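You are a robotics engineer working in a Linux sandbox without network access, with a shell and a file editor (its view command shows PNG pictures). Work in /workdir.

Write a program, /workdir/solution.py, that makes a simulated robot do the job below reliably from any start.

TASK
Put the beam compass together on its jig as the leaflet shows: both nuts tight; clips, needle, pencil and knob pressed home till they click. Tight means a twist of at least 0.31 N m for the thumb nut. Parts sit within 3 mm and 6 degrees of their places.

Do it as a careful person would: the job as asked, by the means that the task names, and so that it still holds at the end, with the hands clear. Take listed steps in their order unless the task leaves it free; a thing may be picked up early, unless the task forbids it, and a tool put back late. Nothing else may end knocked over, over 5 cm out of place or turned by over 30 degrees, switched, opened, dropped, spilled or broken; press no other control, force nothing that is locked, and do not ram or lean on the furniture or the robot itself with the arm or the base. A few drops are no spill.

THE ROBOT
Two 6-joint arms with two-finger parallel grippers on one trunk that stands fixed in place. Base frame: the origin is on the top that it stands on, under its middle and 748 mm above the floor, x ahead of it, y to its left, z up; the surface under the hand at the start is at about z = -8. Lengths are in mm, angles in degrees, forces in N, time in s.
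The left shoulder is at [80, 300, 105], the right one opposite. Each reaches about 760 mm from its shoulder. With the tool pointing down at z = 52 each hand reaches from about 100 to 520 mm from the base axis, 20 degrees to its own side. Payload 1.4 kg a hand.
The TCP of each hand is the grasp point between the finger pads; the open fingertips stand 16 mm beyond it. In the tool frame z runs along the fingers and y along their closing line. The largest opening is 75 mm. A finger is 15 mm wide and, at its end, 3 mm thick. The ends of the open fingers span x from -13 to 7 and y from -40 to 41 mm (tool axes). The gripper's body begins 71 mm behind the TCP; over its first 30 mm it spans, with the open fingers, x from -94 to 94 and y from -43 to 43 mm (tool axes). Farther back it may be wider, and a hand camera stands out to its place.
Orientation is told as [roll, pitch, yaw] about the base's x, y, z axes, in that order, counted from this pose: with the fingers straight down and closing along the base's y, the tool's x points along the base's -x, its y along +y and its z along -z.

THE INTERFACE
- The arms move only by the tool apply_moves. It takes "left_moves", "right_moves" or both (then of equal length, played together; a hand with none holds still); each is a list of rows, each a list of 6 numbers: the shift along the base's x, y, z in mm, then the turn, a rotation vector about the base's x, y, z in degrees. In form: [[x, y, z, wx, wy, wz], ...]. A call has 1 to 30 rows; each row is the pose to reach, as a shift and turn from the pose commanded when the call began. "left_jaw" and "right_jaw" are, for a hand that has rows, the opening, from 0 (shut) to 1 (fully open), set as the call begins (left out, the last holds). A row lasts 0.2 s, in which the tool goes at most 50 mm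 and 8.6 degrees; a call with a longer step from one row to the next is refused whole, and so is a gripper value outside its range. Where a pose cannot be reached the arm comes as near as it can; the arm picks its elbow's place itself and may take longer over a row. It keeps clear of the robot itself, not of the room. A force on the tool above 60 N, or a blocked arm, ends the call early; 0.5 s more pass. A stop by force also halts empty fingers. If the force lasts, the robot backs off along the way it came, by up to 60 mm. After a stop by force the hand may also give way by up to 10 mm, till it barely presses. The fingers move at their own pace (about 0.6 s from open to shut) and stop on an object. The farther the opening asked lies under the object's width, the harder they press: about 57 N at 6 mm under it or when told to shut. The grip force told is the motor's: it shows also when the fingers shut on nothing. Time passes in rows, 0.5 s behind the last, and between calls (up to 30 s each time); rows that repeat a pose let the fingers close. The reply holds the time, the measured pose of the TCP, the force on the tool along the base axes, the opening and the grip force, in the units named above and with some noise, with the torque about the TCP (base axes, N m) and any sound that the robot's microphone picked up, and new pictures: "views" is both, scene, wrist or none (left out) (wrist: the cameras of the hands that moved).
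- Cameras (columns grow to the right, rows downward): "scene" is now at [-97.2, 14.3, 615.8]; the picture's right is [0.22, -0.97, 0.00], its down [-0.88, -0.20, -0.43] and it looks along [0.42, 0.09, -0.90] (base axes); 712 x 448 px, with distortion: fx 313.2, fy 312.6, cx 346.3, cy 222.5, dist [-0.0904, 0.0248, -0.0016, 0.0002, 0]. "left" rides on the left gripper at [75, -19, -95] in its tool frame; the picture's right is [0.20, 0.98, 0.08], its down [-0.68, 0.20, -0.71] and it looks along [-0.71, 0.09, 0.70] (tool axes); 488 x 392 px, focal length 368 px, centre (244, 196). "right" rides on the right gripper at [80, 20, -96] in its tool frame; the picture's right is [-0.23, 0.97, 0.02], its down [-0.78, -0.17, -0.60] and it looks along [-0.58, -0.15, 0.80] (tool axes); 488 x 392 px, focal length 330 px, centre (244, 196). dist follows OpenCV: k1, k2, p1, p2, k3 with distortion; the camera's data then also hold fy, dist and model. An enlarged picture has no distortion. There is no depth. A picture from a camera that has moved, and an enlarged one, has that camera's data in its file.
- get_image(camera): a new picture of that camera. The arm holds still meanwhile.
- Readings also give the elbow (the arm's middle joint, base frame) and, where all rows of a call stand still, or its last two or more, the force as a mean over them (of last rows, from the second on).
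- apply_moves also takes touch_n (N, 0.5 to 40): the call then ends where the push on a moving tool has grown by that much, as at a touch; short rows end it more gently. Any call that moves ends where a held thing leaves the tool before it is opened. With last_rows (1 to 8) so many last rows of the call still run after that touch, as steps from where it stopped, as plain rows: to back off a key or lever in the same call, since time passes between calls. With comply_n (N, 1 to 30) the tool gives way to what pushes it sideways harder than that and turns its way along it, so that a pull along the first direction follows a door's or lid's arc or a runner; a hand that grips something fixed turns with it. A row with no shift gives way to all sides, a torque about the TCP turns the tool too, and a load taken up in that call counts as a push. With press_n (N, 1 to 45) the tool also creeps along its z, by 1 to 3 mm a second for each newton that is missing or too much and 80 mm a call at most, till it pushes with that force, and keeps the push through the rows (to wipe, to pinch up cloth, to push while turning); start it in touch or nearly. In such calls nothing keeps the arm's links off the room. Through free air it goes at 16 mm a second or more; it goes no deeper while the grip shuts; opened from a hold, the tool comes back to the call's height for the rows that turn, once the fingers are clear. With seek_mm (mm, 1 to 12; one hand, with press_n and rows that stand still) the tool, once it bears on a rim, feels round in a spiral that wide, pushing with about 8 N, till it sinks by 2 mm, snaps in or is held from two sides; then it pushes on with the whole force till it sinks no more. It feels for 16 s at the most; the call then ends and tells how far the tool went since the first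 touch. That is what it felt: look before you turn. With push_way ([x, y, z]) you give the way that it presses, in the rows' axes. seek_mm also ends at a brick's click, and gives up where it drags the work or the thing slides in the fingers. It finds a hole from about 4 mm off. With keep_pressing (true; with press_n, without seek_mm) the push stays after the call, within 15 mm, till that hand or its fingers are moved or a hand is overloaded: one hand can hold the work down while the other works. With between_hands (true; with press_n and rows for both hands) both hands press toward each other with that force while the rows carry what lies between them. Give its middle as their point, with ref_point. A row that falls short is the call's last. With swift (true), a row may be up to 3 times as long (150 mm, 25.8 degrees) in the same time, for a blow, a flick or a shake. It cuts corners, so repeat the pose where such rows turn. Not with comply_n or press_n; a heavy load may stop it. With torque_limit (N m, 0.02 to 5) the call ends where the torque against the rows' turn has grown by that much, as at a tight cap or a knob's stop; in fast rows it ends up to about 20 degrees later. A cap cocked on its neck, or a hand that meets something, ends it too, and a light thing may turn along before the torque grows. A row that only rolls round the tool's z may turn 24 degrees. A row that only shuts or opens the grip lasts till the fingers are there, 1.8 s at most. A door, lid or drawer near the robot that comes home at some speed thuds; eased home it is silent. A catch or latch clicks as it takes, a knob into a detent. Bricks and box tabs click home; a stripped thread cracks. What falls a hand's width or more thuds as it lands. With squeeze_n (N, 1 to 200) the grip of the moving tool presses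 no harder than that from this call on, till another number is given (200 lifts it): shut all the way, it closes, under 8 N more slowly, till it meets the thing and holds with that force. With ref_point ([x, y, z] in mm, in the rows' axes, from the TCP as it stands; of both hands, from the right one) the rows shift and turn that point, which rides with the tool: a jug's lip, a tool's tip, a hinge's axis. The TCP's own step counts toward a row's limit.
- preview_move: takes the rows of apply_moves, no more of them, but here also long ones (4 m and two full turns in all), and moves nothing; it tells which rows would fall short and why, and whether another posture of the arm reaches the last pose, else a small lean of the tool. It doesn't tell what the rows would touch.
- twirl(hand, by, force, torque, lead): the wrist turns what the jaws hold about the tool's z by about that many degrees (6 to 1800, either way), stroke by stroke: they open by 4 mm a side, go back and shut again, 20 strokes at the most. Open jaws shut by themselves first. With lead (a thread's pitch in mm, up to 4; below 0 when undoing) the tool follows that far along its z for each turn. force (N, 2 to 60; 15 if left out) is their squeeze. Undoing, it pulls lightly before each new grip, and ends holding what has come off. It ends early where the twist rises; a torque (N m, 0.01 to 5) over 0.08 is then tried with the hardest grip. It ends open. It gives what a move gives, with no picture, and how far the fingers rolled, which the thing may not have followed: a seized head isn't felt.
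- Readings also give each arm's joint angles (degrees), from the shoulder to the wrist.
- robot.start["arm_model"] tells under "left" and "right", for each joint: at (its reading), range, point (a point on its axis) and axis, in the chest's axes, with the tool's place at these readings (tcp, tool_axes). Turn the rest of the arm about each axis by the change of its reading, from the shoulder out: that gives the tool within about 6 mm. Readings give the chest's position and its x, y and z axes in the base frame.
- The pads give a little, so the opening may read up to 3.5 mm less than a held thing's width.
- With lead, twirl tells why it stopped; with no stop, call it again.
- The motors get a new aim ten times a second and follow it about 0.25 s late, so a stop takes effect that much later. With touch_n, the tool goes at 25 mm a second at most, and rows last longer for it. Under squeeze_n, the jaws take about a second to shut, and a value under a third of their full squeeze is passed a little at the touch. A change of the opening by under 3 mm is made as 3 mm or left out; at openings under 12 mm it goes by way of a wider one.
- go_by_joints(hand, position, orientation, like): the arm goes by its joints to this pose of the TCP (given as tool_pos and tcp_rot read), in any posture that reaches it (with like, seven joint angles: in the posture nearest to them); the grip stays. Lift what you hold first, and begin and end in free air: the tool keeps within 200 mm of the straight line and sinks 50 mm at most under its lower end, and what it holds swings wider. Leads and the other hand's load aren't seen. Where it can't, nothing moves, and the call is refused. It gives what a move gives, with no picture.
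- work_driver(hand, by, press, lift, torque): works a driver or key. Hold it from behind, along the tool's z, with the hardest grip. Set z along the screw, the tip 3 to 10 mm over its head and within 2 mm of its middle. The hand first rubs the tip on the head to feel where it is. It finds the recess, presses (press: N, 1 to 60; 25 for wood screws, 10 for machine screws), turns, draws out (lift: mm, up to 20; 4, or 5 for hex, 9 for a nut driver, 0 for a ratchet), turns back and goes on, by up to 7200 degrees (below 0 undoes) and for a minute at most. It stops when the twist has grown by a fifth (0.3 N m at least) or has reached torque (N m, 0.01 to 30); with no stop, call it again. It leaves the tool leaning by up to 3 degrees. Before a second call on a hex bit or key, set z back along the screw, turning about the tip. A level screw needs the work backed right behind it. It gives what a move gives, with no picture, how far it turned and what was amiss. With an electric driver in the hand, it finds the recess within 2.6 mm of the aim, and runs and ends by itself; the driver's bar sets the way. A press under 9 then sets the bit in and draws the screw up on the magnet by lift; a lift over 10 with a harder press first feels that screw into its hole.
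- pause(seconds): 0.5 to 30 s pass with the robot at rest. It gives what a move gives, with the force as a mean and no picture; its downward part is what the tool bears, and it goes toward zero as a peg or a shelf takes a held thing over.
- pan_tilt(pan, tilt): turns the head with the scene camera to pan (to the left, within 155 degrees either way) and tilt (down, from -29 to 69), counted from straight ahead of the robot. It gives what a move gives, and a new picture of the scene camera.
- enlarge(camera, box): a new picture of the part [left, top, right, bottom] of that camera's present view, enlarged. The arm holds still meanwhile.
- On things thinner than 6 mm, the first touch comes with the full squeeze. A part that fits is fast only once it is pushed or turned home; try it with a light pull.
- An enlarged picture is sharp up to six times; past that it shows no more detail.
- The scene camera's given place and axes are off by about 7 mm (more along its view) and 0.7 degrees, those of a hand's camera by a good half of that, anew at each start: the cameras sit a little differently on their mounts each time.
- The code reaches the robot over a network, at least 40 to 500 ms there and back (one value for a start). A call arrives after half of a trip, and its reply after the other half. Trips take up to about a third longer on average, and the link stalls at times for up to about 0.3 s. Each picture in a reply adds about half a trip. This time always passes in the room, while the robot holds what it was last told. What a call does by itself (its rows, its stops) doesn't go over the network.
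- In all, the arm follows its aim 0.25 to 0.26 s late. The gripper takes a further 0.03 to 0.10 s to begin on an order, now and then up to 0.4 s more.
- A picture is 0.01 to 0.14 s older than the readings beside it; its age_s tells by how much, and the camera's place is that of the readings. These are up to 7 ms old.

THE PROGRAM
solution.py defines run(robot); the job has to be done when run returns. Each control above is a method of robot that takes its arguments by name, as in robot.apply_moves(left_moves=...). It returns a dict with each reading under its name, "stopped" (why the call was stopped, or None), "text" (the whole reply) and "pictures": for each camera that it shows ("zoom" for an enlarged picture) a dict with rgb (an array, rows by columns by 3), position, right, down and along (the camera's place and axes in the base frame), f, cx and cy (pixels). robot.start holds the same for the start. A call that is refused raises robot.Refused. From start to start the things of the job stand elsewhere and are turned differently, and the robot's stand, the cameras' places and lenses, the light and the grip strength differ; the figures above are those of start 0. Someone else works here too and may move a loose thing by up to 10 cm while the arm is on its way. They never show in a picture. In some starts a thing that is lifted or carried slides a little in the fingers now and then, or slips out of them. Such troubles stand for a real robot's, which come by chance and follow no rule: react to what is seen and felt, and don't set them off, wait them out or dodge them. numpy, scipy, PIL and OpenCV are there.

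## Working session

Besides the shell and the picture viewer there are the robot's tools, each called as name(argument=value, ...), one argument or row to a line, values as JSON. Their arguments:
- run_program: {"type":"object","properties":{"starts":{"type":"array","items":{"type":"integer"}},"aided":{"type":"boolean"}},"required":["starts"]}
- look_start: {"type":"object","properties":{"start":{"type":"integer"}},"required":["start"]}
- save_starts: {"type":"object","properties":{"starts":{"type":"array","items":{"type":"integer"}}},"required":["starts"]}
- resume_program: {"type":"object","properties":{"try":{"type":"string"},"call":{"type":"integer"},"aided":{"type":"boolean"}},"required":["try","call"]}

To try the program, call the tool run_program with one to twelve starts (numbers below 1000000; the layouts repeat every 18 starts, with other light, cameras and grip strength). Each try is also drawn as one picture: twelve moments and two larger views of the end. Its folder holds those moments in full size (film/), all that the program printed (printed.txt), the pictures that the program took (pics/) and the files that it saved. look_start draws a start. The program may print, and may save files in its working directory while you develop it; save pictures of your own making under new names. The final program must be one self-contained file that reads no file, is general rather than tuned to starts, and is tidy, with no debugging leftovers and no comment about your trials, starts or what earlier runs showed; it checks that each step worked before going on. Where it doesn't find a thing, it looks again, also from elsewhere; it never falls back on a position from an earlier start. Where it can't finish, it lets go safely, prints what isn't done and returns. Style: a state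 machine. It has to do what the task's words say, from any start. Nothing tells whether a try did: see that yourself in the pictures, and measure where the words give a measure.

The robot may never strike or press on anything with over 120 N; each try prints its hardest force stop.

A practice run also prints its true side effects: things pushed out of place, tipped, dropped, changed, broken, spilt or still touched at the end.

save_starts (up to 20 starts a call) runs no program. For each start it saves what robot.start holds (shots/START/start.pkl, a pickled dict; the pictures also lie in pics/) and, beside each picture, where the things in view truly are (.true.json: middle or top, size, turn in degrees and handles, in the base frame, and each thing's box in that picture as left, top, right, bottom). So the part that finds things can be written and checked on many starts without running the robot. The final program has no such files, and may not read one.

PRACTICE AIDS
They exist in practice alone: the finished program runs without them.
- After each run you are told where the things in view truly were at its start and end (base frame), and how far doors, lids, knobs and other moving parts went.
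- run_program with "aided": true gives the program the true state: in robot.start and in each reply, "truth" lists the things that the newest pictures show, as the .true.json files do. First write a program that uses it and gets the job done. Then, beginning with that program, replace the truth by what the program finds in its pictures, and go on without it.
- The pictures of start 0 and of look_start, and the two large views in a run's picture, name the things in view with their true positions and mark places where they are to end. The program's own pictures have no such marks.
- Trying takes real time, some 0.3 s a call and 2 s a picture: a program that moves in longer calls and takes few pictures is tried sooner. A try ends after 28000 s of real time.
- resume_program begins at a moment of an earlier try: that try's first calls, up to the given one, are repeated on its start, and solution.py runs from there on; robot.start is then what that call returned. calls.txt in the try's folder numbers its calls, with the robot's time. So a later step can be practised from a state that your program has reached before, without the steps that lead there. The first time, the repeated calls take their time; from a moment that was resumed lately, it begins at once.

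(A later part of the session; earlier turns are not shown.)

```bash
cd /workdir && cat src/j_hands.py
```

```text
# --------------------------------------------------------------------------- handling

TIGHT_TORQUE = 0.7  # N m as read, which includes the wrist's friction
SEATED_TORQUE = 0.2
FULL_SQUEEZE, LIGHT_SQUEEZE = 200, 20


def tolerance(axes, shifts, turns):
    return np.kron(np.eye(2), axes[:3, :3]) @ np.sqrt(spread(shifts, turns))


class Hand:
    """What one arm can do, guided by its camera."""

    def __init__(self, arm, eyes, assembly):
        self.arm, self.eyes, self.assembly = arm, eyes, assembly
        self.name, self.link, self.belief, self.room = arm.hand, arm.link, arm.belief, arm.room

    @property
    def parked(self):
        return np.abs(self.arm.joints - PARKED[self.name]).max() < 5

    def park(self):
        if not self.parked:
            self.arm.travel(PARKED[self.name])

    def withdraw(self, lift):
        """Ends every push, and lifts what the hand carries or else lets go and parks. False where that fails."""
        arm = self.arm
        try:
            arm.relax()
            if arm.held() and self.holds():
                arm.slide(moved(arm.pose, Z * lift), 6)
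                return True
            for thing in arm.held():
                self.belief.lose(thing)
            if not self.parked:
                arm.set_jaw(arm.opening + 11 * self.holds())
                arm.slide(arm.pose @ frame(-Z * 30), 6)
                self.park()
        except Trouble:
            return False
        return True

    def hover(self, tool, height, opening=None):
        """Goes to a place over a tool pose, higher than asked if there is no room."""
        joints = self.belief.joints_to_reach(self.name, tool)[0]
        places = [self.arm.raised(joints, height + more) for more in (0, 25, 50, 80)]
        self.arm.travel(places[np.minimum(self.arm.gaps(places, opening), 4).argmax()], opening)

    def sees(self, thing):
        middle = self.eyes.corners(thing).mean(axis=0)
        return self.room.sight(self.name, self.arm.joints, middle, self.room.obstacles(self.name, [thing]))[0] > 6

    def viewpoints(self, point, distance):
        """Joint angles, well clear of everything, at which the camera sees a point from that distance."""
        turns = [rotation(Z * yaw) @ rotation((roll, pitch, 0)) @ FINGERS_DOWN
                 for yaw in range(-180, 180, 20) for pitch in (-20, 0, 20, 40, 55) for roll in (-25, 0, 25)]
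        ahead = carry(self.eyes.mount[self.name], unit((0, -0.15, 1)) * distance)
        tools = np.array([frame(point - turn @ ahead, turn) for turn in turns])
        joints, margins = self.belief.joints_to_reach(self.name, tools)
        joints = thinned(joints[(margins > 8) & (np.abs(joints[:, 0]) < 75)], 60)
        if len(joints):
            probes = self.room.hand_probes(self.name, WIDEST_OPENING)
            joints = joints[self.room.gaps(self.name, joints, probes, self.room.obstacles(self.name), 46) > 45]
        return joints

    def view(self, point, distance):
        """Turns the camera to a point, if the arm can, and by choice along a free line of sight."""
        views = self.viewpoints(point, distance)
        if len(views):
            free = self.room.sight(self.name, views, point, self.room.obstacles(self.name))
            self.arm.travel(views[(np.linalg.norm(views - PARKED[self.name], axis=1) - 10 * free).argmin()], WIDEST_OPENING)
        return len(views) > 0

    def calibrate(self):
        """Shows the jig to the camera in postures that differ as much as may be."""
        arm, jig = self.arm, self.assembly.jig
        self.belief.forget(self.name, "foot", "joints", "sag", "play", "camera")
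        views = np.vstack([self.viewpoints(carry(self.belief.pose(jig), 50 * Z), distance) for distance in (280, 380)])
        seen, verdicts = [arm.joints], []
        for count in range(min(7, len(views))):
            apart = np.linalg.norm(views[:, None] - np.array(seen), axis=2).min(axis=1)
            seen.append(views[apart.argmax() if count else apart.argmin()])
            arm.travel(seen[-1], 40 if count == 0 else WIDEST_OPENING)
            if count == 0:
                self.eyes.balance(self.name)
                self.eyes.look_at_fingers(self.name)
                arm.set_jaw(WIDEST_OPENING)
            for _ in range(1 + (count < 2)):
                self.belief.doubt_errors(self.name, 0.25 * (count < 3))
                verdicts += self.eyes.look(self.name, [jig], border=40)
        if verdicts[-5:].count(False) > 1:
            raise Trouble(f"the {self.name} camera does not see the jig as it should")

    def aim(self, look, miss, allowed, tries, farthest=np.inf):
        """Looks and corrects by turns until the miss, a step and the point that it is about, is small enough.

        It leaves off where the hand is held up, rather than push on. Gives the last miss as a share of what is allowed."""
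        last, futile = np.zeros(3), 0
        for count in range(tries + 1):
            look()
            step, point = miss()
            share = np.abs(np.linalg.solve(allowed, step)).max()
            last, futile = step[:3], (futile + 1) * (step[:3] @ last > 0.75 * last @ last > 4)
            if share < 1 or count == tries or futile > 2 or length(last) > farthest:
                return share
            self.arm.correct(step, point, allowed)

    def aim_tips(self, look, goal, shifts, turns, worst=2.5, farthest=np.inf):
        def miss():
            tips = self.arm.pose @ frame(Z * FINGERTIP)
            return step_between(tips, goal() @ frame(Z * FINGERTIP)), tips[:3, 3]

        if self.aim(look, miss, tolerance(self.arm.pose, shifts, turns), 7, farthest) > worst:
            raise Trouble(f"the {self.name} hand does not get into place")

    def holds(self):
        return self.arm.opening > 2 and self.link.reading[f"{self.name}_gripper_force"] > 8

    def square(self, thing):
        """Supposes that the jaws have turned a thing flat against themselves, as surely as their opening fits that."""
        grip = max(thing.kind.grips, key=lambda each: abs(thing.pose[1, :3] @ each.axis))
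        pinch, across = frame(np.array(grip.point) * self.belief.scale), thing.pose[:3, :3] @ grip.axis
        misfit = max(abs(self.arm.opening + 0.8 - grip.width * self.belief.scale) - 0.6, 0)
        doubt = spread((1, 0.4, 1), (0.4, 1.5, 0.4)) + min(misfit, 1) * spread(1.5, 10)
        pose = moved(thing.pose @ pinch, turn=turn_onto(across, Y * across[1]) * (misfit < 3))
        self.belief.put(thing, moved(pose, -Y * pose[1, 3]) @ inverse(pinch), doubt, self.name)

    def inspect_grip(self, thing):
        """Sees how the thing sits in the fingers, where it may have slid."""
        for shift, turn, least, passing in ((1, 1.5, SEEN, (True, None)), (4, 12, GONE, (True,))):
            self.belief.stir(thing, shift, turn)
            if self.holds() and self.eyes.look(self.name, [thing], least=least)[0] in passing:
                return
        raise Missing(thing)

    def look_around(self, thing):
        corners = self.eyes.corners(thing)
        around = [other for other in self.belief.located() if other is not thing and other.kind.shape.clearance(
            carry(inverse(self.belief.pose(other)), corners)).min() < 80]
        for other in around:
            if other.carrier is None and other.kind is not JIG:
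                self.belief.stir(other, 1.5, 0.3)
        if around:
            self.eyes.look(self.name, around, corners, 90)

    def approach(self, thing, move):
        """Hovers over a thing and looks at what lies around it."""
        self.arm.relax()
        self.hover(self.belief.pose(thing) @ move.tool @ frame(-Z * move.standoff), 45, max(move.opening, 50))
        self.look_around(thing)

    def grip(self, thing, move):
        """Shuts the jaws on a thing. As it is seen better, the hand follows it but keeps its own planned lean."""
        planned = self.belief.pose(thing) @ move.tool

        def goal(back):
            tips = self.belief.pose(thing) @ move.tool @ frame(Z * FINGERTIP)
            tips = moved(planned, (tips - planned)[:3, 3], np.clip(turn_onto(planned[:3, 1], tips[:3, 1]), -5, 5))
            return tips @ frame(-Z * (FINGERTIP + back))

        def look():
            if self.eyes.misses(self.name, thing):
                raise Missing(thing)
            if self.belief.joints_to_reach(self.name, goal(0))[1] < 0:
                raise Trouble(f"the {self.name} hand cannot take the {thing.name} that way")

        if length(step_between(self.arm.pose, goal(move.standoff)) - 45 * np.eye(6)[2]) > 20:
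            self.approach(thing, move)
            look()
        self.arm.slide(goal(move.standoff), 8, opening=move.opening)
        self.aim_tips(look, lambda: goal(move.standoff), (2, (move.opening - move.width) / 8, 2), 1.5)
        self.arm.slide(goal(0), 4)
        self.aim_tips(look, lambda: goal(0), (1.2, 1.5, 1), 1.5, worst=4 if thing.carrier else 6.5, farthest=9)
        self.arm.set_jaw(0, squeeze_n=FULL_SQUEEZE)
        askew = np.ptp(self.eyes.corners(thing) @ self.arm.pose[:3, 1]) * (thing.kind.stubby and thing.kind.flat)
        if self.arm.opening > max(move.width + 3.5, askew):
            raise Trouble(f"the {self.name} hand has caught more than the {thing.name}")

    def lift(self, thing, height):
        self.belief.hand_over(thing, self.name)
        if thing.kind.flat:
            self.square(thing)
        self.arm.slide(moved(self.arm.pose, Z * height), 6)
        self.inspect_grip(thing)

    def let_go(self, thing, standoff, carrier):
        self.arm.set_jaw(self.arm.opening + 11)
        self.belief.hand_over(thing, carrier)
        self.arm.slide(self.arm.pose @ frame(-Z * standoff), 6)

    def drag(self, pin, goal, standoff):
        """Leads a pin, which stays in its holder, to the goal's spot. Gives the shift."""
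        start, shift = self.arm.pose, (goal - self.belief.pose(pin))[:3, 3] * (1, 1, 0)
        for way in (4 * Z, 4 * Z + shift):
            self.arm.slide(moved(start, way), 3, free=False)
        self.let_go(pin, standoff, None)
        return shift

    def set_down(self, thing, move):
        def goal(height):
            return moved(move.target, Z * height) @ inverse(thing.pose)

        self.look_around(thing)
        self.arm.slide(goal(6), 6)
        self.aim_tips(lambda: self.look_around(thing), lambda: goal(5), (3, 3, 2.5), 2, worst=5, farthest=12)
        spot = self.belief.pose(thing)[:3, 3]
        self.arm.dip(spot, spot[2] - move.target[2, 3] + 1.5)
        self.let_go(thing, move.standoff, None)
        self.belief.put(thing, moved(move.place, (self.belief.pose(thing) - move.target)[:3, 3]), spread(3, 5))
        self.eyes.look(self.name, [thing])

    def insert(self, step, witnesses, ways):
        """Aims the held part just over its seat's mouth, a little aside in each of these ways, and dips it until it sinks."""
        arm, assembly = self.arm, self.assembly
        top, entry = (step.depth - step.taper) * self.belief.scale, np.clip(step.entry, 3, 7)
        entered = top - min(0.35 * step.entry, 4.5)

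        def look():
            if assembly.watch(step, self.name, *witnesses) is False:
                self.inspect_grip(assembly.things[step.part])

        def aim_at(height, aside, ease):
            def miss():
                nose, away = assembly.nose(step), np.r_[aside[:2], height, 0, 0, aside[2]] - assembly.offset(step)
                return np.kron(np.eye(2), assembly.seat(step)[:3, :3]) @ away - 4 * arm.lowering(nose), nose

            assembly.watch(step, "scene")
            allowed = ease * tolerance(assembly.seat(step), (*step.play[:2], 1), step.play[2:])
            allowed[:, 2] = 2 * arm.lowering(assembly.nose(step))
            if self.aim(look, miss, allowed, 14) > 1 and length(miss()[0][:3]) > 3.5:
                raise Trouble(f"the {step.part} does not get over its seat")

        assembly.watch(step, self.name, "scene")
        arm.slide(assembly.tool_for(step, top + step.taper + 6), 5)
        if step.taper:
            aim_at(top + step.taper, np.zeros(3), 2)
            arm.slide(assembly.tool_for(step, top + 6), 4)
        for way in ways:
            aim_at(top, 1.3 * np.multiply(way, (*step.play[:2], min(step.play[4], 1.5))), 1)
            for beyond in (1, 3):
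                arm.dip(assembly.nose(step), assembly.height(step) - top + entry + beyond)
                assembly.unsettle()
                self.belief.stir(assembly.things[step.part], 0.3, 0.5)
                look()
                if assembly.height(step) < entered:
                    return
            arm.dip(assembly.nose(step), -4.5)
        raise Trouble(f"the {step.part} does not enter")

    def lower(self, step):
        """Lets the entered part down as far as it goes without force. Where it sticks, the hand leans on it and stirs."""
        def sink(height, stirring=0):
            goal = self.assembly.tool_for(step, height)
            self.arm.slide(goal, 4, free=False)
            if stirring > 2:
                self.arm.circle(goal, stirring)
            self.belief.stir(self.assembly.things[step.part], 0.5, 0.5)
            self.assembly.unsettle()
            self.assembly.watch(step, self.name)

        if self.assembly.height(step) < step.rest + 1.2:
            return
        for beyond in (-1, 3, 6, 8, 10):
            sink(step.rest - beyond, 0.6 * beyond)
            slack = max(3.5, beyond * step.entry / 20 * (step.fastening != "place"))
            if self.assembly.height(step) < step.rest + (1.8 if step.base == "beam" and beyond < 8 else slack):
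                return
        raise Trouble(f"the {step.part} sticks on its way down")

    def ring(self, step, height, grip):
        """Joint angles, clockwise, along the longest turn that the hand can make with this grip on the nut."""
        nut = self.assembly.seat(step) @ frame(Z * height)
        poses = np.array([nut @ frame(turn=Z * yaw) @ grip for yaw in range(360, -360, -3)])
        joints, margins = self.belief.joints_to_reach(self.name, poses)
        return max((run[1:] for run in np.split(joints, np.flatnonzero(margins < 2))), key=len)

    def wind(self, step, grip):
        """Turns the held nut as far as the wrist goes. True once it is tight."""
        def ahead():
            ring = self.ring(step, max(self.assembly.height(step) - 1.5, -0.3), grip)
            return ring[ring[:, 5] < self.arm.joints[5] - 2]

        with contextlib.suppress(Stopped):
            while len(ahead()) > 2 and self.link.moment(self.name)[2] < SEATED_TORQUE:
                self.arm.follow(ahead()[:40], 33, free=False, squeeze_n=LIGHT_SQUEEZE, torque_limit=SEATED_TORQUE)
        for joints in ahead()[:15]:
            self.arm.play([joints] * 2, squeeze_n=FULL_SQUEEZE)
            if self.link.moment(self.name)[2] > TIGHT_TORQUE:
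                self.arm.set_jaw(0)
                return True
        return False

    def screw(self, step):
        """Screws the nut down, stroke by stroke, until it is tight on its seat."""
        arm, assembly = self.arm, self.assembly
        grip = inverse(nearest_twin(NUT, self.belief.pose(assembly.things[step.part]), frame(), self.belief.scale)) @ arm.pose
        regrips = [frame(3.5 * Z, rotation(-Y * lean) @ FINGERS_DOWN) @ frame(-Z * FINGERTIP) for lean in range(0, 25, 4)]
        regrip = max(regrips, key=lambda each: min(len(self.ring(step, step.depth + 4, each)), 60))
        for _ in range(40):
            height, start = assembly.height(step), arm.joints[5]
            assembly.expect(step, height)
            tight, grip = self.wind(step, grip), regrip
            assembly.unsettle()
            assembly.expect(step, max(height - (start - arm.joints[5]) / 240, 0))
            arm.set_jaw(56)
            if assembly.watch(step, self.name) is False:
                raise Missing(assembly.things[step.part])
            if tight and assembly.height(step) < 1.5:
                arm.slide(moved(arm.pose, Z * 22), 6)
                return
            ring = self.ring(step, assembly.height(step) + 1, grip)
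            arm.follow(np.vstack([ring[ring[:, 5] > arm.joints[5]][::-1], ring[0]]), 45)
            goal = moved(self.belief.frames(self.name, ring[0])[6], -Z)
            self.aim_tips(lambda: assembly.watch(step, self.name), lambda: goal, (1.2, 2, 1.2), (2, 2, 10))
            arm.set_jaw(0, squeeze_n=LIGHT_SQUEEZE)
            arm.set_jaw(0)
        raise Trouble(f"the {step.part} does not get tight")

    def stand_up(self, beam, move):
        """Shuts the jaws where the beam belongs, which draws a tipped compass upright, and presses it onto the jig."""
        def goal(back):
            return self.belief.pose(beam) @ move.tool @ frame(-Z * back)

        self.hover(goal(move.standoff), 45, move.opening)
        for back in (move.standoff, 0):
            self.arm.slide(goal(back), 5)
            self.aim_tips(lambda: self.eyes.look(self.name, [self.assembly.jig]), lambda: goal(back), 1.5, 1.5, worst=4)
        self.arm.set_jaw(0, squeeze_n=FULL_SQUEEZE)
        for force in (10, 0):
            self.arm.push(self.arm.motors, -force * Z)
        self.let_go(beam, move.standoff, self.assembly.jig)

    def press(self, step, helper):
        """Pushes the gripped part down ever harder until it clicks, while the helper keeps the beam from tipping."""
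        across, up = self.belief.pose(self.assembly.jig)[:3, 1:3].T
        along, start, braced = np.cross(across, up), self.arm.pose, helper.arm.motors
        wrist = helper.arm.windup(braced)[:, 3:]
        for force in range(6, 49, 3):
            brace = 0.3 * force * across * (step.base != "beam") - (10 + 0.5 * force) * up
            easing = -(along @ wrist) @ (brace @ wrist) / length(along @ wrist) ** 2
            helper.arm.push(braced, brace + along * np.clip(easing, -10, 10))
            joints = self.belief.joints_to_reach(self.name, moved(start, Z * (self.arm.pose - start)[2, 3]))[0]
            self.arm.push(joints, -force * up)
            if self.link.clicked:
                break
        for arm in (self.arm, helper.arm):
            arm.push(arm.motors, np.zeros(3))
```

```bash
cd /workdir && cat src/k_job.py
```

```text
# --------------------------------------------------------------------------- the state machine

MOST_SETBACKS = 10
AWKWARD_COST = 40
CLIP_HOLD_COST = 15
PRESSING_ROOM = Shape([box(45, 100, (80, 300), "paper")], spacing=100)
KIT = {"jig": JIG, "leaflet": LEAFLET, "beam board": BEAM_BOARD, "needle head": NEEDLE_HEAD, "pencil head": PENCIL_HEAD,
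       "pencil": PENCIL, "needle": NEEDLE, "pad 1": PAD, "pad 2": PAD, "nut 1": NUT, "nut 2": NUT,
       "clip 1": CLIP, "clip 2": CLIP, "knob": KNOB, "beam": BEAM, "head board": HEAD_BOARD}
BOARD_SEATS = {BEAM: [(48, 0, 17.3)], NEEDLE: HOLDER_SEATS, PENCIL: HOLDER_SEATS}


class State(Enum):
    """Each state's value names the method of Job that does its work and returns the next state."""
    CLEAR_VIEW = "clear_view"
    CHOOSE_STEP = "choose_step"
    SURVEY = "survey"
    CALIBRATE = "calibrate"
    LOCATE = "locate"
    APPROACH = "approach"
    PLAN = "plan"
    TAKE = "take"
    CARRY = "carry"
    SET_DOWN = "set_down"
    HAND_OVER = "hand_over"
    PUT_BACK = "put_back"
    INSERT = "insert"
    STOW = "stow"
    SLIDE = "slide"
    PLACE = "place"
    SCREW = "screw"
    BRACE = "brace"
    PRESS = "press"
    VERIFY = "verify"
    END_STEP = "end_step"
    STAND_UP = "stand_up"
    RECOVER = "recover"
    INSPECT = "inspect"
    REPORT = "report"
    DONE = None


@dataclass
class Attempt:
    """What has happened so far in the present step."""
    setbacks: list = field(default_factory=list)
    refuted: list = field(default_factory=list)
    shunned: list = field(default_factory=list)
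    stops: int = 0
    origin: np.ndarray = None
    second_chance: bool = False


class Job:
    def __init__(self, robot):
        self.link = Link(robot)
        self.things = {name: Thing(name, kind) for name, kind in KIT.items()}
        self.jig = self.things["jig"]
        self.belief = Belief(list(self.things.values()))
        self.eyes = Eyes(self.link, self.belief)
        self.finder = Finder(self.eyes, self.jig)
        self.room = Room(self.belief, self.eyes, self.jig)
        self.assembly = Assembly(self.things, self.belief, self.eyes)
        self.hands = {name: Hand(Arm(name, self.link, self.belief, self.room), self.eyes, self.assembly)
                      for name in HANDS}
        self.state, self.todo, self.uncalibrated = State.CLEAR_VIEW, list(STEPS), list(HANDS)
        self.hand, self.move, self.attempt, self.upright = self.hands["left"], None, Attempt(), True

    @property
    def step(self):
        return (self.todo or STEPS[-1:])[0]

    @property
    def part(self):
        return self.things[self.step.part]

    def other(self, hand):
        return self.hands[HANDS[hand.name == "left"]]

    def run(self):
        while self.state is not State.DONE:
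            try:
                self.state = getattr(self, self.state.value)()
            except Trouble as trouble:
                print(f"{self.state.name}: {trouble}")
                self.attempt.setbacks.append(trouble)
                self.state = State.RECOVER if len(self.attempt.setbacks) <= MOST_SETBACKS + 3 else State.REPORT

    def hands_near(self, point):
        return sorted(self.hands.values(), key=lambda hand: length(ARM_FOOT[hand.name] - point))

    def park_hands(self):
        for hand in self.hands.values():
            hand.park()

    def reachable(self, name, tool):
        other = self.other(self.hands[name])
        if not other.arm.held():
            other.park()
        return self.hands[name].arm.reaches(tool)

    def seek(self, thing, camera="scene", cells=None, likely=()):
        """Searches for a thing: on its seats on the beam board, then outward from where it was last known."""
        board = self.things["beam board"]
        seats = BOARD_SEATS.get(thing.kind, []) if board.located else []
        likely = [*likely, *(self.belief.pose(board) @ frame(np.array(seat) * self.belief.scale, Z * 90) for seat in seats)]
        cells = cells or cells_near(thing.hint)[:9 if thing.kind.grips and len(self.attempt.setbacks) < 2 else None]
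        return self.finder.find(camera, thing, cells, likely, self.attempt.refuted)

    def seek_by_hand(self, thing, likely=()):
        """Searches with the hands' cameras, which see behind what stands in the scene camera's way."""
        for cell in [thing.hint * (1, 1, 0), *cells_near(thing.hint)[:6]]:
            for hand in self.hands_near(cell):
                self.other(hand).park()
                self.finder.tiles.clear()
                if hand.view(cell, 330) and self.seek(thing, hand.name, [cell], likely):
                    return True
        return False

    def confirm_from_afar(self, spot, pose):
        for hand in self.hands_near(spot):
            self.other(hand).park()
            if hand.view(spot, 220) and self.finder.confirm(hand.name, self.part, pose):
                self.hand = hand
                return True
        return False

    def adopt(self, move):
        if move is None:
            raise Unreachable(self.part)
        self.move, self.hand = move, self.hands[move.hand]

    def next_move(self, leeway, giver=None):
        planner = Planner(self.room, self.part, self.step.lift, self.attempt.shunned)
        if self.step.fastening == "slide":
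            return planner.sliding_move(self.assembly.seat(self.step), self.reachable)
        return planner.first_move(self.assembly.seat(self.step), self.step.fastening == "screw", leeway,
                                  self.attempt.stops, self.reachable, giver)

    def pushing_move(self, arm, thing, neighbours):
        """A good grip for pushing a seated thing down, by choice one in which the robot allows a hard push."""
        moves = Planner(self.room, thing, 0, self.attempt.shunned).pushing_grips(arm.hand, neighbours)
        return next((move for force, extra in ((36, 3), (26, 12)) for move in moves if move.cost < moves[0].cost + extra
                     and arm.can_push(self.belief.pose(thing) @ move.tool, move.standoff, force)), moves[0])

    def clear_view(self):
        for hand in self.hands.values():
            hand.arm.relax()
            hand.arm.follow([hand.arm.raised(hand.arm.joints, 150), PARKED[hand.name]], 30)
        return State.CHOOSE_STEP

    def choose_step(self):
        if len(self.attempt.setbacks) > MOST_SETBACKS:
            self.park_hands()
            return State.REPORT
        if not self.jig.located:
            return State.SURVEY
        if self.uncalibrated:
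            return State.CALIBRATE
        if not self.upright:
            return State.STAND_UP
        if self.step.fastening == "stow" and len(self.attempt.setbacks) + self.attempt.stops > 0:
            return State.END_STEP
        return State.LOCATE if self.todo else State.INSPECT

    def survey(self):
        """Finds the jig and everything around it."""
        self.park_hands()
        self.finder.tiles.clear()
        self.eyes.turn_head(self.jig.hint)
        self.eyes.balance("scene")
        if not (self.seek(self.jig) or self.seek_by_hand(self.jig)):
            raise Trouble("the jig was not found")
        leaflet = self.things["leaflet"]
        behind = self.belief.pose(self.jig) @ LEAFLET.resting(LEAFLET.rests[0][0], 0, 275 * Y, 1)
        self.belief.put(leaflet, behind, spread((40, 40, 3), (0.5, 0.5, 5)))
        self.eyes.look("scene", [leaflet], border=40)
        for thing in self.things.values():
            if not thing.located:
                side = -1 if re.search("head|pad|nut", thing.name) else 1
                thing.hint = carry(self.belief.pose(self.jig), 250 * side * X)
                (self.finder.trace_board if thing.name == "head board" else self.seek)(thing)
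        return State.CHOOSE_STEP

    def calibrate(self):
        self.park_hands()
        self.hands[self.uncalibrated[0]].calibrate()
        self.uncalibrated.pop(0)
        self.todo = self.assembly.precautions() + STEPS
        return State.CHOOSE_STEP

    def locate(self):
        """Makes sure of the jig's place and the part's, and after a setback of the boards' too."""
        boards = [thing for thing in self.belief.located() if thing.kind.fittings and self.attempt.setbacks]
        for thing in (self.jig, *boards, self.part):
            if thing.located and self.eyes.look("scene", [thing], border=30) == [False]:
                self.belief.lose(thing)
        if not all(thing.located for thing in (self.jig, *boards)):
            return State.SURVEY
        if not self.part.located:
            self.park_hands()
            self.finder.tiles.clear()
            likely = [self.assembly.seat(self.step) @ frame(Z * self.step.rest)] if self.attempt.origin is not None else []
            if not (self.seek(self.part, likely=likely) or self.seek_by_hand(self.part, likely)):
                self.attempt.refuted.clear()
                raise Trouble(f"the {self.part.name} was not found")
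        return State.APPROACH

    def approach(self):
        """Takes a close look at the part, which a former try may have left on its seat."""
        move, spot = self.next_move(leeway=15), self.eyes.corners(self.part).mean(axis=0)
        pose = self.belief.pose(self.part)
        if move:
            self.adopt(move)
            self.hand.approach(self.part, move)
        if not (move and self.hand.sees(self.part) and self.finder.confirm(self.hand.name, self.part, pose)
                or self.confirm_from_afar(spot, pose)):
            self.belief.lose(self.part)
            self.attempt.refuted.append(spot)
            raise Trouble(f"the {self.part.name} is not where it was")
        if self.assembly.entered(self.step) and self.step.fastening in ("press", "stow"):
            return State.VERIFY if self.step.fastening == "press" else State.END_STEP
        if self.assembly.seated(self.step) and self.step.fastening == "place":
            return State.VERIFY
        self.finder.settle(self.part)
        return State.PLAN

    def plan(self):
        move, held = self.next_move(leeway=2 + len(self.attempt.setbacks)), self.part.carrier in HANDS
        easy = held or move and move.cost < AWKWARD_COST
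        if self.assembly.board.located and not (easy or any(step.fastening == "slide" for step in self.todo)):
            self.todo = self.assembly.with_room(self.todo)
            if self.step.fastening == "slide":
                return State.CHOOSE_STEP
        self.adopt(move)
        if held:
            return State.CARRY
        return State.END_STEP if self.step.fastening == "stow" and self.move.ending != "insert" else State.TAKE

    def take(self):
        self.hand.grip(self.part, self.move)
        if self.step.fastening == "slide" or self.step.fastening == "screw" and self.assembly.entered(self.step):
            return State(self.step.fastening)
        tool = self.hand.arm.pose
        self.attempt.origin = moved(tool, (self.belief.pose(self.part) - tool)[:3, 3] * (1, 1, 0))
        self.attempt.second_chance = True
        self.hand.lift(self.part, self.step.lift)
        return State.PLAN

    def carry(self):
        self.hand.hover(moved(self.move.target, Z * self.step.lift) @ inverse(self.part.pose), 25)
        self.hand.inspect_grip(self.part)
        return State(self.move.ending)

    def set_down(self):
        self.hand.set_down(self.part, self.move)
        self.attempt.stops += 1
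        if self.attempt.stops > 3:
            raise Trouble(f"the {self.step.part} was set down too often")
        return State.CHOOSE_STEP

    def hand_over(self):
        giver = self.hand
        self.attempt.stops += 1
        self.adopt(self.next_move(leeway=0.1, giver=giver.name))
        self.hand.grip(self.part, self.move)
        if not self.hand.holds():
            raise Trouble(f"the {self.hand.name} hand missed the {self.step.part}")
        giver.let_go(self.part, 50, self.hand.name)
        self.hand.lift(self.part, 10)
        return State.PLAN

    def put_back(self):
        """Brings the part back to its spot, with the tool as high and as turned as when it took it."""
        pose = self.attempt.origin @ self.part.pose
        self.move.target = self.move.place = moved(pose, (self.attempt.origin - pose)[:3, 3] * (1, 1, 0))
        self.hand.hover(moved(self.move.target, Z * self.step.lift) @ inverse(self.part.pose), 25)
        return State.SET_DOWN

    def insert(self):
        """After a setback the other hand's camera watches too, and the hand feels around for longer."""
        self.link.clicked, helper = False, self.other(self.hand)
        if self.attempt.setbacks and helper.view(self.assembly.nose(self.step), 240):
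            self.hand.insert(self.step, [helper.name], (0, 2 * Y, -2 * Y, X, -X, 3 * Y, -3 * Y, Z, -Z))
            helper.park()
        else:
            self.hand.insert(self.step, [], (0, 0, Y, -Y))
        return State.PLACE if self.step.fastening == "press" else State(self.step.fastening)

    def stow(self):
        self.hand.lower(self.step)
        self.hand.let_go(self.part, self.move.standoff, None)
        if self.eyes.misses(self.hand.name, self.part):
            raise Missing(self.part)
        return State.END_STEP

    def slide(self):
        shift = self.hand.drag(self.part, self.assembly.seat(self.step), self.move.standoff)
        self.assembly.follow_board(shift)
        return State.END_STEP

    def place(self):
        self.hand.lower(self.step)
        self.hand.let_go(self.part, self.move.standoff, self.jig)
        return State.VERIFY

    def screw(self):
        self.hand.screw(self.step)
        return State.VERIFY

    def brace(self):
        """The far hand takes hold of the beam or, where that is out of easy reach, of the clip on its own side."""
        presser, holds = self.hands[self.step.presser], {}
        presser.park()
        self.upright = False
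        kept_free = PRESSING_ROOM, self.assembly.seat(self.step) @ frame(Z * self.part.kind.grips[0].point[2]), 1
        clips = [step.part for step in STEPS if step.base == "beam" and step.presser != presser.name and step not in self.todo]
        for name in ("beam", *clips):
            with contextlib.suppress(Trouble):
                holds[name] = self.pushing_move(self.other(presser).arm, self.things[name], [kept_free])
        if not holds:
            raise Trouble("no hand can hold the beam")
        name = min(holds, key=lambda each: holds[each].cost + CLIP_HOLD_COST * (each in clips))
        self.adopt(holds[name])
        self.hand.grip(self.things[name], self.move)
        return State.PRESS

    def press(self):
        helper = self.hand
        neighbours = [(shape, pose, 1) for shape, pose in self.eyes.body(helper.name)]
        self.adopt(self.pushing_move(self.other(helper).arm, self.part, neighbours))
        self.hand.grip(self.part, self.move)
        self.hand.press(self.step, helper)
        self.hand.let_go(self.part, self.move.standoff, self.jig)
        helper.let_go(self.things["beam"], 25, self.jig)
        if not self.link.clicked:
            raise Trouble(f"the {self.step.part} did not click")
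        return State.VERIFY

    def verify(self):
        """A pressed part is home once it has clicked; any other has to be seen on its seat."""
        step = self.step
        pressed = step.fastening == "press" and self.link.clicked
        unpressed = step.fastening == "press" and not pressed
        self.assembly.unsettle()
        for height in (step.rest * unpressed, self.assembly.height(step)):
            self.assembly.expect(step, height)
            if self.assembly.watch(step, self.hand.name, "scene") is not False or pressed:
                break
        else:
            raise Missing(self.part)
        if unpressed:
            return State.BRACE
        if not (pressed or self.assembly.seated(step)):
            raise Trouble(f"the {step.part} does not sit well")
        return State.END_STEP

    def end_step(self):
        self.todo.pop(0)
        self.attempt, self.link.clicked = Attempt(), False
        return State.CHOOSE_STEP

    def stand_up(self):
        """With its points in front the compass tips easily. Where it has, a hand stands it up again."""
        self.park_hands()
        self.upright = not self.assembly.tipped()
        if not self.upright:
            self.attempt.setbacks.append(Trouble("the compass has tipped"))
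            for step in (each for each in STEPS if each not in self.todo):
                self.assembly.expect(step)
            beam, hand = self.things["beam"], HANDS[len(self.attempt.setbacks) % 2]
            self.adopt(Planner(self.room, beam).pushing_grips(hand, spares=(32, 24))[0])
            self.hand.stand_up(beam, self.move)
        return State.CHOOSE_STEP

    def recover(self):
        """Frees the hands from the work, and goes on from what is still in them."""
        trouble = self.attempt.setbacks[-1]
        self.upright &= self.step.fastening != "press"
        if len(self.attempt.setbacks) > 1 or not isinstance(trouble, Missing):
            self.attempt.shunned.append((self.hand.name, self.hand.arm.joints))
        for hand in [each for each in (self.hand, self.other(self.hand)) if not each.withdraw(self.step.lift)]:
            if not hand.withdraw(self.step.lift):
                raise Trouble(f"the {hand.name} hand does not come free")
        if self.part.located and self.part.carrier in HANDS:
            self.hand = self.hands[self.part.carrier]
            hopeful = self.step.taper or self.attempt.second_chance and not isinstance(trouble, Missing)
            self.attempt.second_chance = False
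            return State.PLAN if hopeful and len(self.attempt.setbacks) <= MOST_SETBACKS else State.PUT_BACK
        if isinstance(trouble, Missing) and trouble.thing is self.part and self.part.located:
            if isinstance(trouble, Unreachable):
                self.attempt.refuted.append(self.eyes.corners(self.part).mean(axis=0))
            self.belief.lose(self.part)
        return State.CHOOSE_STEP

    def inspect(self):
        """Looks the finished compass over, with each hand's camera in turn."""
        verdicts = {step.part: set() for step in STEPS}
        for hand in self.hands.values():
            self.other(hand).park()
            for step in STEPS * hand.view(self.assembly.seat(STEPS[2])[:3, 3], 300):
                self.assembly.expect(step)
                verdicts[step.part].add(self.assembly.watch(step, hand.name) and self.assembly.seated(step, 2))
                self.assembly.expect(step)
        self.park_hands()
        self.todo = [step for step in STEPS if verdicts[step.part] - {None} == {False}]
        return State.REPORT

    def report(self):
        undone = [step.part for step in self.todo if step in STEPS]
        print("Not done: " + ", ".join(undone) if undone else "The compass is assembled.")
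        return State.DONE


def run(robot):
    Job(robot).run()
```

```bash
cd /workdir && cat src/g_arms.py
```

```text
# --------------------------------------------------------------------------- moving

JOINT_SIGNS = {"left": np.array([-1, 1, 1, 1, 1, 1]), "right": np.array([1, 1, 1, 1, -1, -1])}
JOINT_ZEROS = np.array([0, -0.12, 90, 90, 90, 0])
FRICTION_LAG = np.array([0.48, 0.35, 0.35, 0.7, 0.6, 0.65])
LAG_PER_LOAD = np.array([0, 0.122, 0.122, 0.2, 1.05, 0])
SLOWNESS = np.array([0, 0, 0, 0.6, 0.7, 0.7])
SHORT_PULSE_GAIN = np.array([0.3, 0.35, 0.5, 0.3, 0.25, 0.35])
LONG_PULSE_GAIN = np.array([0.8, 1, 1, 0.85, 0.72, 0.8])
STIFFNESS = np.array([1.35, 1.35, 1.35, 0.15, 0.15, 0.15])
PARKED = {"left": np.array([15.0, -15, -20, -12, 0, 0]), "right": np.array([-15.0, -15, -20, -12, 0, 0])}
MOST_ROWS = 30
MOST_WINDUP = 24.5  # degrees; a joint that trails its command by much more counts as blocked


class Trouble(Exception):
    """A step cannot go on as planned."""


class Stopped(Trouble):
    """The robot ended a move early."""


class Missing(Trouble):
    """A thing is not where it was believed to be."""

    def __init__(self, thing):
        super().__init__(thing)
        self.thing = thing

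    def __str__(self):
        return f"the {self.thing.name} is not where it should be"


class Unreachable(Missing):
    """A thing cannot be moved on from where it is believed to be."""

    def __str__(self):
        return f"no hand can bring the {self.thing.name} to its place"


class Link:
    """The robot's controls and its latest readings."""

    def __init__(self, robot):
        self.robot, self.reading, self.clicked = robot, robot.start, False

    def call(self, name, **arguments):
        try:
            reply = getattr(self.robot, name)(**arguments)
        except self.robot.Refused as refusal:
            raise Trouble(f"{name} was refused: {refusal}") from refusal
        if "left_tool_pos" in reply:
            self.reading = reply
        self.clicked |= bool(re.search("heard.*(snap|click)", reply["text"]))
        return reply

    def tool(self, hand):
        roll, pitch, yaw = self.reading[f"{hand}_tcp_rot"]
        axes = rotation(Z * yaw) @ rotation(Y * pitch) @ rotation(X * roll) @ FINGERS_DOWN
        return frame(self.reading[f"{hand}_tool_pos"], axes)

    def joints(self, hand):
        """The joint readings, made finer by the reading of the tool's place."""
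        joints = (np.delete(self.reading[f"{hand}_joint angles"], 2) - JOINT_ZEROS) * JOINT_SIGNS[hand]
        frames = link_frames(hand, joints)
        slopes, miss = joint_slopes(frames, frames[6, :3, 3])[:3], (self.tool(hand) - frames[6])[:3, 3]
        return joints + slopes.T @ np.linalg.solve(slopes @ slopes.T + 9 * np.eye(3), miss)

    def opening(self, hand):
        return self.reading[f"{hand}_opening"]

    def force(self, hand):
        return np.array(self.reading[f"{hand}_wrist_force"])

    def moment(self, hand):
        return np.array(self.reading[f"{hand}_moment"])


def finger_probes():
    """Balls (x, y, z, radius) over the finger on the side of +y, with the jaws shut."""
    sections = np.array([(*xs, *ys, z) for xs, ys, z in FINGER_SECTIONS])
    balls = []
    for z in (15.8, 13, 9, 4, -2, -9, -17, -26, -36, -47, -59, -70):
        x0, x1, y0, y1 = (np.interp(z, sections[:, 4], column) for column in sections.T[:4])
        xs = np.linspace(x0, x1, 2 + int((x1 - x0) / (6 - z / 10)))
        balls += [(x, y, z, (16 - z) / 20) for x in xs for y in (y0, y1)]
    return np.array(balls)


class Room:
    """Tells how far an arm and its load keep from everything else."""

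    FINGER = finger_probes()
    GRIPPER = [(x, y, -88, 22) for x in (-79, -53, -27, -1) for y in (-28, 0, 28)] + [(-44, 0, -130, 42)]
    GRIPPER += [(-89, y, z, 10) for y in (-39, 0, 39) for z in (-75, -95, -115)]

    def __init__(self, belief, eyes, jig):
        self.belief, self.eyes, self.jig = belief, eyes, jig
        self.fixtures = [(MAST, frame(), 1)] + [(PEDESTAL, frame(foot), 1) for foot in ARM_FOOT.values()]

    def table(self):
        return self.belief.pose(self.jig) if self.jig.located else frame()

    def obstacles(self, hand, ignored=(), with_arm=True):
        things = [(shape, self.belief.pose(thing), self.belief.size(thing))
                  for thing in self.belief.located() if (hand is None or thing.carrier != hand) and thing not in ignored
                  for shape in (thing.kind.shape, thing.kind.fittings) if shape]
        other_arm = [(shape, pose, 1) for other in HANDS if other != hand for shape, pose in self.eyes.body(other)]
        return things + self.fixtures + (other_arm if with_arm else [])

    def hand_probes(self, hand, opening):
        camera = carry(self.eyes.mount[hand], -14 * Z)
        bracket = [(*(camera * (share, share, 1)), radius) for share, radius in ((0.3, 20), (0.6, 22), (1, 30))]
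        finger = self.FINGER + np.multiply.outer(opening, [(0, 0.5, 0, 0)])
        body = np.zeros(finger.shape[:-2] + (1, 1)) + (self.GRIPPER + bracket)
        return np.concatenate([finger, finger * (1, -1, 1, 1), body], axis=-2)

    def load_probes(self, thing, pose):
        points = carry(pose, thinned(thing.kind.shape.points, 120) * self.belief.scale)
        return np.c_[points, np.zeros(len(points))]

    def distances(self, points, obstacles, reach):
        """Distance of each point from the table and the obstacles; exact up to its reach."""
        nearest, reach = carry(inverse(self.table()), points)[:, 2], np.float32(reach)
        low, high = points.min(axis=0), points.max(axis=0)
        for shape, pose, size in obstacles:
            middle = carry(pose, shape.middle * size)
            if length(middle - np.clip(middle, low, high)) < shape.radius * size + reach.max():
                local = np.float32(carry(inverse(pose), points) / size)
                outside = np.maximum.reduce([*(np.abs(local - shape.middle) - (shape.high - shape.low) / 2).T])
                near = np.flatnonzero(outside * size < reach)
                for solid in shape.solids if len(near) else ():
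                    nearest[near] = np.minimum(nearest[near], solid.distance(local[near]) * size)
        return nearest

    def gaps(self, hand, joints, probes, obstacles, widest):
        """The narrowest gap at each row of joint angles; exact up to the widest that matters."""
        frames, points, radii = self.belief.frames(hand, np.atleast_2d(joints)), [], []
        for link, balls in {6: probes, **ARM_PROBES}.items():
            points.append(balls[..., :3] @ frames[:, link, :3, :3].transpose(0, 2, 1) + frames[:, link, None, :3, 3])
            radii.append(np.broadcast_to(balls[..., 3], points[-1].shape[:2]))
        points, radii = np.hstack(points).reshape(-1, 3), np.hstack(radii).ravel()
        return (self.distances(points, obstacles, radii + widest) - radii).reshape(len(frames), -1).min(axis=1)

    def sight(self, hand, joints, points, obstacles):
        """How far, up to 15 mm, the camera's line of sight to a point keeps clear at each row of joint angles."""
        cameras = (self.belief.frames(hand, np.atleast_2d(joints))[:, 6] @ self.eyes.mount[hand])[:, :3, 3]
        lines = np.linspace(points, cameras, 24)[5:]
        return np.minimum(self.distances(lines.reshape(-1, 3), obstacles, 15).reshape(len(lines), -1).min(axis=0), 15)


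class Arm:
    """Moves one arm to true poses, leading each joint by the lag that its friction causes."""

    def __init__(self, hand, link, belief, room):
        self.hand, self.link, self.belief, self.room = hand, link, belief, room
        self.told, self.ways = link.tool(hand), np.zeros(6)
        self.lags = {way: FRICTION_LAG.copy() for way in (-1, 1)}
        belief.read_joints(hand, link.joints(hand))

    @property
    def joints(self):
        return self.belief.links[self.hand]

    @property
    def motors(self):
        return self.belief.joints[self.hand]

    @property
    def pose(self):
        return self.belief.pose(self.hand)

    @property
    def opening(self):
        return self.link.opening(self.hand)

    def held(self):
        return [thing for thing in self.belief.located() if thing.carrier == self.hand]

    def call(self, name, **arguments):
        reply = self.link.call(name, **arguments)
        self.belief.read_joints(self.hand, self.link.joints(self.hand))
        return reply

    def relax(self):
        """Tells the arm to stay where it is, which ends every push and makes its commanded pose known."""
        reading, told = self.link.reading, self.link.tool(self.hand)
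        try:
            self.call("go_by_joints", hand=self.hand, position=reading[f"{self.hand}_tool_pos"],
                      orientation=reading[f"{self.hand}_tcp_rot"], like=reading[f"{self.hand}_joint angles"])
        except Trouble:
            if length(self.link.force(self.hand)) > 12:
                return
        self.told = told

    def rows(self, poses):
        """Poses as rows that count from the commanded pose, their turns running on beyond half a circle."""
        rows = [np.zeros(6)]
        for pose in poses:
            row = step_between(self.told, pose)
            beyond = row - np.r_[0, 0, 0, 360 * unit(row[3:])]
            rows.append(min(row, beyond, key=lambda each: length(each - rows[-1])))
        return {f"{self.hand}_moves": np.array(rows[1:]).tolist()}

    def play(self, commands, opening=None, **options):
        """Commands these joint angles, one row each."""
        if opening is not None:
            options[f"{self.hand}_jaw"] = float(np.clip(opening / WIDEST_OPENING, 0, 1))
        poses = tool_pose(self.hand, np.clip(commands, *JOINT_RANGE.T))
        for part in np.array_split(poses, math.ceil(len(poses) / MOST_ROWS)):
            steps = [step_between(*pair) for pair in zip([self.told, *part], part)]
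            swift = any(length(step[:3]) > 48 or length(step[3:]) > 8.2 for step in steps)
            reply = self.call("apply_moves", **self.rows(part), swift=swift, **options)
            self.told = part[-1]
            if reply["stopped"] or "short" in reply["text"]:
                self.relax()
                raise Stopped(f"the {self.hand} arm did not get there: {reply['stopped'] or 'out of reach'}")
        return reply

    def reaches(self, *tools):
        """Whether the robot itself finds up to three tool poses clear of its body and its other arm."""
        goals = np.clip(self.belief.joints_to_reach(self.hand, np.array(tools))[0], *JOINT_RANGE.T)
        poses = tool_pose(self.hand, np.vstack([np.linspace(self.motors, self.raised(goals[0], 80), 7), goals]))
        return not re.search(r"short: row [\d, ]*(8|9|10)", self.link.call("preview_move", **self.rows(poses))["text"])

    def lead(self, motors, share=1):
        """How far a command runs ahead of the motors to make up for this share of their friction, which grows with load."""
        loaded = LAG_PER_LOAD * joint_loads(self.hand, motors)
        return share * self.ways * (np.where(self.ways > 0, self.lags[1], self.lags[-1]) + np.abs(loaded)) - 0.28 * loaded

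    def resting(self, steps=0):
        """A command that leaves the motors at rest so far from where they are, at the end of their slack."""
        return self.motors + steps + self.lead(self.motors, 0.3)

    def set_jaw(self, opening, **options):
        self.play([self.resting()] * 3, opening, **options)

    def follow(self, waypoints, pace, opening=None, free=True, **options):
        """Goes through these joint angles at a pace in mm per row."""
        corners = np.vstack([self.joints, waypoints])
        fine = np.vstack([np.linspace(a, b, 9)[1:] for a, b in zip(corners, corners[1:])])
        fine = np.vstack([corners[:1], fine])
        poses = tool_pose(self.hand, fine)
        shifts, turns = np.linalg.norm([step_between(*pair).reshape(2, 3) for pair in zip(poses, poses[1:])], axis=2).T
        spans = np.maximum(shifts, 4.8 * np.maximum(turns, np.abs(np.diff(fine, axis=0)).max(axis=1)))
        way = np.r_[0, np.cumsum(spans + 1e-6)]
        shares = np.linspace(0, 1, math.ceil(1.2 * way[-1] / pace) + 1)[1:]
        shares -= 0.2 * np.sin(2 * np.pi * shares) / (2 * np.pi)
        path = np.array([np.interp(shares * way[-1], way, column) for column in fine.T]).T
        commands, reached, idle, dwell = [], self.joints, np.full(6, np.inf), 4 if pace > 12 else 2
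        for joints in [*path, *[path[-1]] * (dwell + 1)]:
            step = np.where(np.abs(joints - reached) > np.where(idle, 0.15, 0.03), joints - reached, 0)
            self.ways, reached, idle = np.where(step, np.sign(step), self.ways), reached + step, np.where(step, 0, idle + 1)
            motors = np.where(idle < np.inf, reached + self.ways * BACKLASH, self.motors)
            commands.append(motors + self.lead(motors, np.where(idle > dwell, 0.3, 1)) + np.clip(SLOWNESS * step, -1, 1))
        self.play(commands, opening, **options)
        if free:
            self.learn(0.6 * (idle <= dwell + 2) * (reached - self.joints) * self.ways)

    def slide(self, goal, pace=5, **options):
        """Moves the tool along a straight line."""
        count = 1 + int(length(step_between(self.pose, goal)) / 12)
        poses = np.array([blend(self.pose, goal, k / count) for k in range(1, count + 1)])
        joints = np.clip(self.belief.joints_to_reach(self.hand, poses)[0], *(JOINT_RANGE + (1, -1)).T)
        self.follow(joints, pace, **options)

    def circle(self, goal, radius):
        """Leads the command once round a pose, which pulls a caught tool gently to all sides."""
        poses = np.array([*(moved(goal, shift) for shift in circle(radius, 0, sides=10)), goal])
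        self.play(self.belief.joints_to_reach(self.hand, poses)[0])

    def raised(self, joints, height):
        """Joint angles with the wrist higher and nearer to the shoulder, the tool turned as little as may be."""
        pose = tool_pose(self.hand, joints)
        outward = (link_frames(self.hand, joints)[3, :3, 3] - ARM_FOOT[self.hand]) * (1, 1, 0)
        inward = np.clip((length(outward) - 280) / 200, 0, 1) * max(height - 50, 0)
        return np.clip(joints_for(self.hand, moved(pose, Z * height - unit(outward) * inward))[0],
                       *(JOINT_RANGE + (3, -3)).T)

    def gaps(self, joints, opening):
        """The narrowest gap, up to 30 mm, that the arm and its load have at each row of joint angles."""
        probes = [self.room.hand_probes(self.hand, max(self.opening, opening or 0))]
        probes = np.vstack(probes + [self.room.load_probes(thing, thing.pose) for thing in self.held()])
        return self.room.gaps(self.hand, joints, probes, self.room.obstacles(self.hand), 30)

    def travel(self, goal, opening=None):
        """Goes to joint angles through free air, drawing back and rising as far as is needed."""
        ends, routes = self.gaps([self.joints, goal], opening), []
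        back = np.clip(self.belief.joints_to_reach(self.hand, self.pose @ frame(-45 * Z))[0], *(JOINT_RANGE + (1, -1)).T)
        for first, height in itertools.product((self.joints, back), (0, 40, 80, 130, 190, 260)):
            corners = [self.joints, first, *(self.raised(end, height) for end in (first, goal) if height), goal]
            path = np.vstack([np.linspace(a, b, 3 + int(np.abs(b - a).max() / 3)) for a, b in zip(corners, corners[1:])])
            places = tool_pose(self.hand, path)[:, :3, 3]
            wanted = [gap - 1 + 0.3 * np.linalg.norm((places - end) * (1, 1, 0.1), axis=1)
                      for gap, end in zip(ends, places[[0, -1]])]
            gaps = self.gaps(path, opening)
            routes.append((max((np.minimum(np.minimum(*wanted), 25) - gaps).max(), 0), gaps.min(), corners[1:]))
            if routes[-1][0] == 0:
                break
        _, narrowest, corners = min(routes, key=lambda route: route[0])
        if narrowest < min(ends[0] - 2, max(ends[1] - 2, -2), 4):
            raise Trouble(f"the {self.hand} arm has no free way")
        self.follow(corners, 33, opening)

    def nudge(self, steps):
        """Turns the joints by small steps, with pulses just beyond their friction."""
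        before, moving, short = self.motors, steps != 0, np.abs(steps) < 0.3
        self.ways = np.where(moving, np.sign(steps), self.ways)
        gain, rest = np.where(short, SHORT_PULSE_GAIN, LONG_PULSE_GAIN), self.resting(steps)
        extra = np.minimum(np.abs(steps) * (1 / gain - 1), np.where(short, 1.2, 0.2))
        pulse = np.where(moving, before + steps + self.lead(before) + self.ways * extra, rest)
        self.play([pulse] + [np.where(short, rest, pulse)] * (0 if short.all() else 3) + [rest])
        self.learn(moving * (before + steps - self.motors) * self.ways * np.where(short, 1.2, 0.7))

    def learn(self, shortfall):
        for way, lags in self.lags.items():
            lags += (self.ways == way) * np.clip(shortfall, -0.5, 0.5)
            np.clip(lags, FRICTION_LAG - 0.4, FRICTION_LAG + 0.9, out=lags)

    def correct(self, miss, point, tolerance):
        """Takes away a small shift and turn of a point on the tool, sparing the joints that cannot step so finely."""
        slopes = joint_slopes(self.belief.frames(self.hand, self.joints), point)
        slopes, miss, choices = np.linalg.solve(tolerance, slopes), np.linalg.solve(tolerance, miss), []
        scatter = np.sum(slopes ** 2, axis=0) * np.array([0.12, 0.12, 0.14, 0.05, 0.05, 0.08]) ** 2
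        for used in list(itertools.product((0, 1), repeat=6))[1:]:
            steps = np.linalg.solve((slopes * used).T @ (slopes * used) + 0.02 * np.eye(6), (slopes * used).T @ miss)
            choices.append((np.sum((slopes @ steps - miss) ** 2) + scatter @ used, steps))
        steps = min(choices, key=lambda each: each[0])[1]
        if np.abs(steps).max() > 2.5:
            self.follow([self.joints + steps], 4)
        else:
            self.nudge(0.85 * steps)

    def lowering(self, point):
        """How a point on the tool moves, for each mm that it sinks, when the shoulder alone lowers it."""
        slopes = joint_slopes(self.belief.frames(self.hand, self.joints), point)[:, 1]
        return slopes / -slopes[2]

    def dip(self, point, depth, pace=2):
        """Lowers or lifts a point with the shoulder alone, so that the other joints keep their aim."""
        self.follow([self.joints + np.eye(6)[1] * length(self.lowering(point)[3:]) * depth], pace, free=depth < 0)

    def windup(self, joints):
        """How far beyond its place each joint is told to go, per newton with which the fingertips push each way."""
        frames = self.belief.frames(self.hand, joints)
        return np.degrees(joint_slopes(frames, carry(frames[6], 10 * Z))[:3]) / 1000 / STIFFNESS

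    def wound(self, joints, force):
        """The command that pushes with a force, which is slanted where the wrist cannot be wound up so far."""
        windup = self.windup(joints)
        wrist = force @ windup[:, 3:5]
        slant = np.linalg.lstsq(windup[:2, 3:5].T, np.clip(wrist, -MOST_WINDUP, MOST_WINDUP) - wrist, rcond=0.1)[0]
        return joints + np.clip((force + np.r_[np.clip(slant, -15, 15), 0]) @ windup, -MOST_WINDUP, MOST_WINDUP)

    def can_push(self, tool, standoff, force):
        """Whether the robot lets the tool come to a pose and push down there with this force."""
        wound, back = self.wound(self.belief.joints_to_reach(self.hand, tool)[0], -force * Z), tool @ frame(-Z * standoff)
        return self.reaches(moved(back, 45 * Z), back, self.belief.frames(self.hand, wound)[6])

    def push(self, joints, force):
        """Winds the joints up, or back, until the tool pushes with this force."""
        start, goal = joints_for(self.hand, self.told)[0], self.wound(joints, force)
        ramp = np.linspace(start, goal, 2 + int(np.abs(goal - start).max() / 2.5))
        self.play([*ramp[1:], goal, goal])
```

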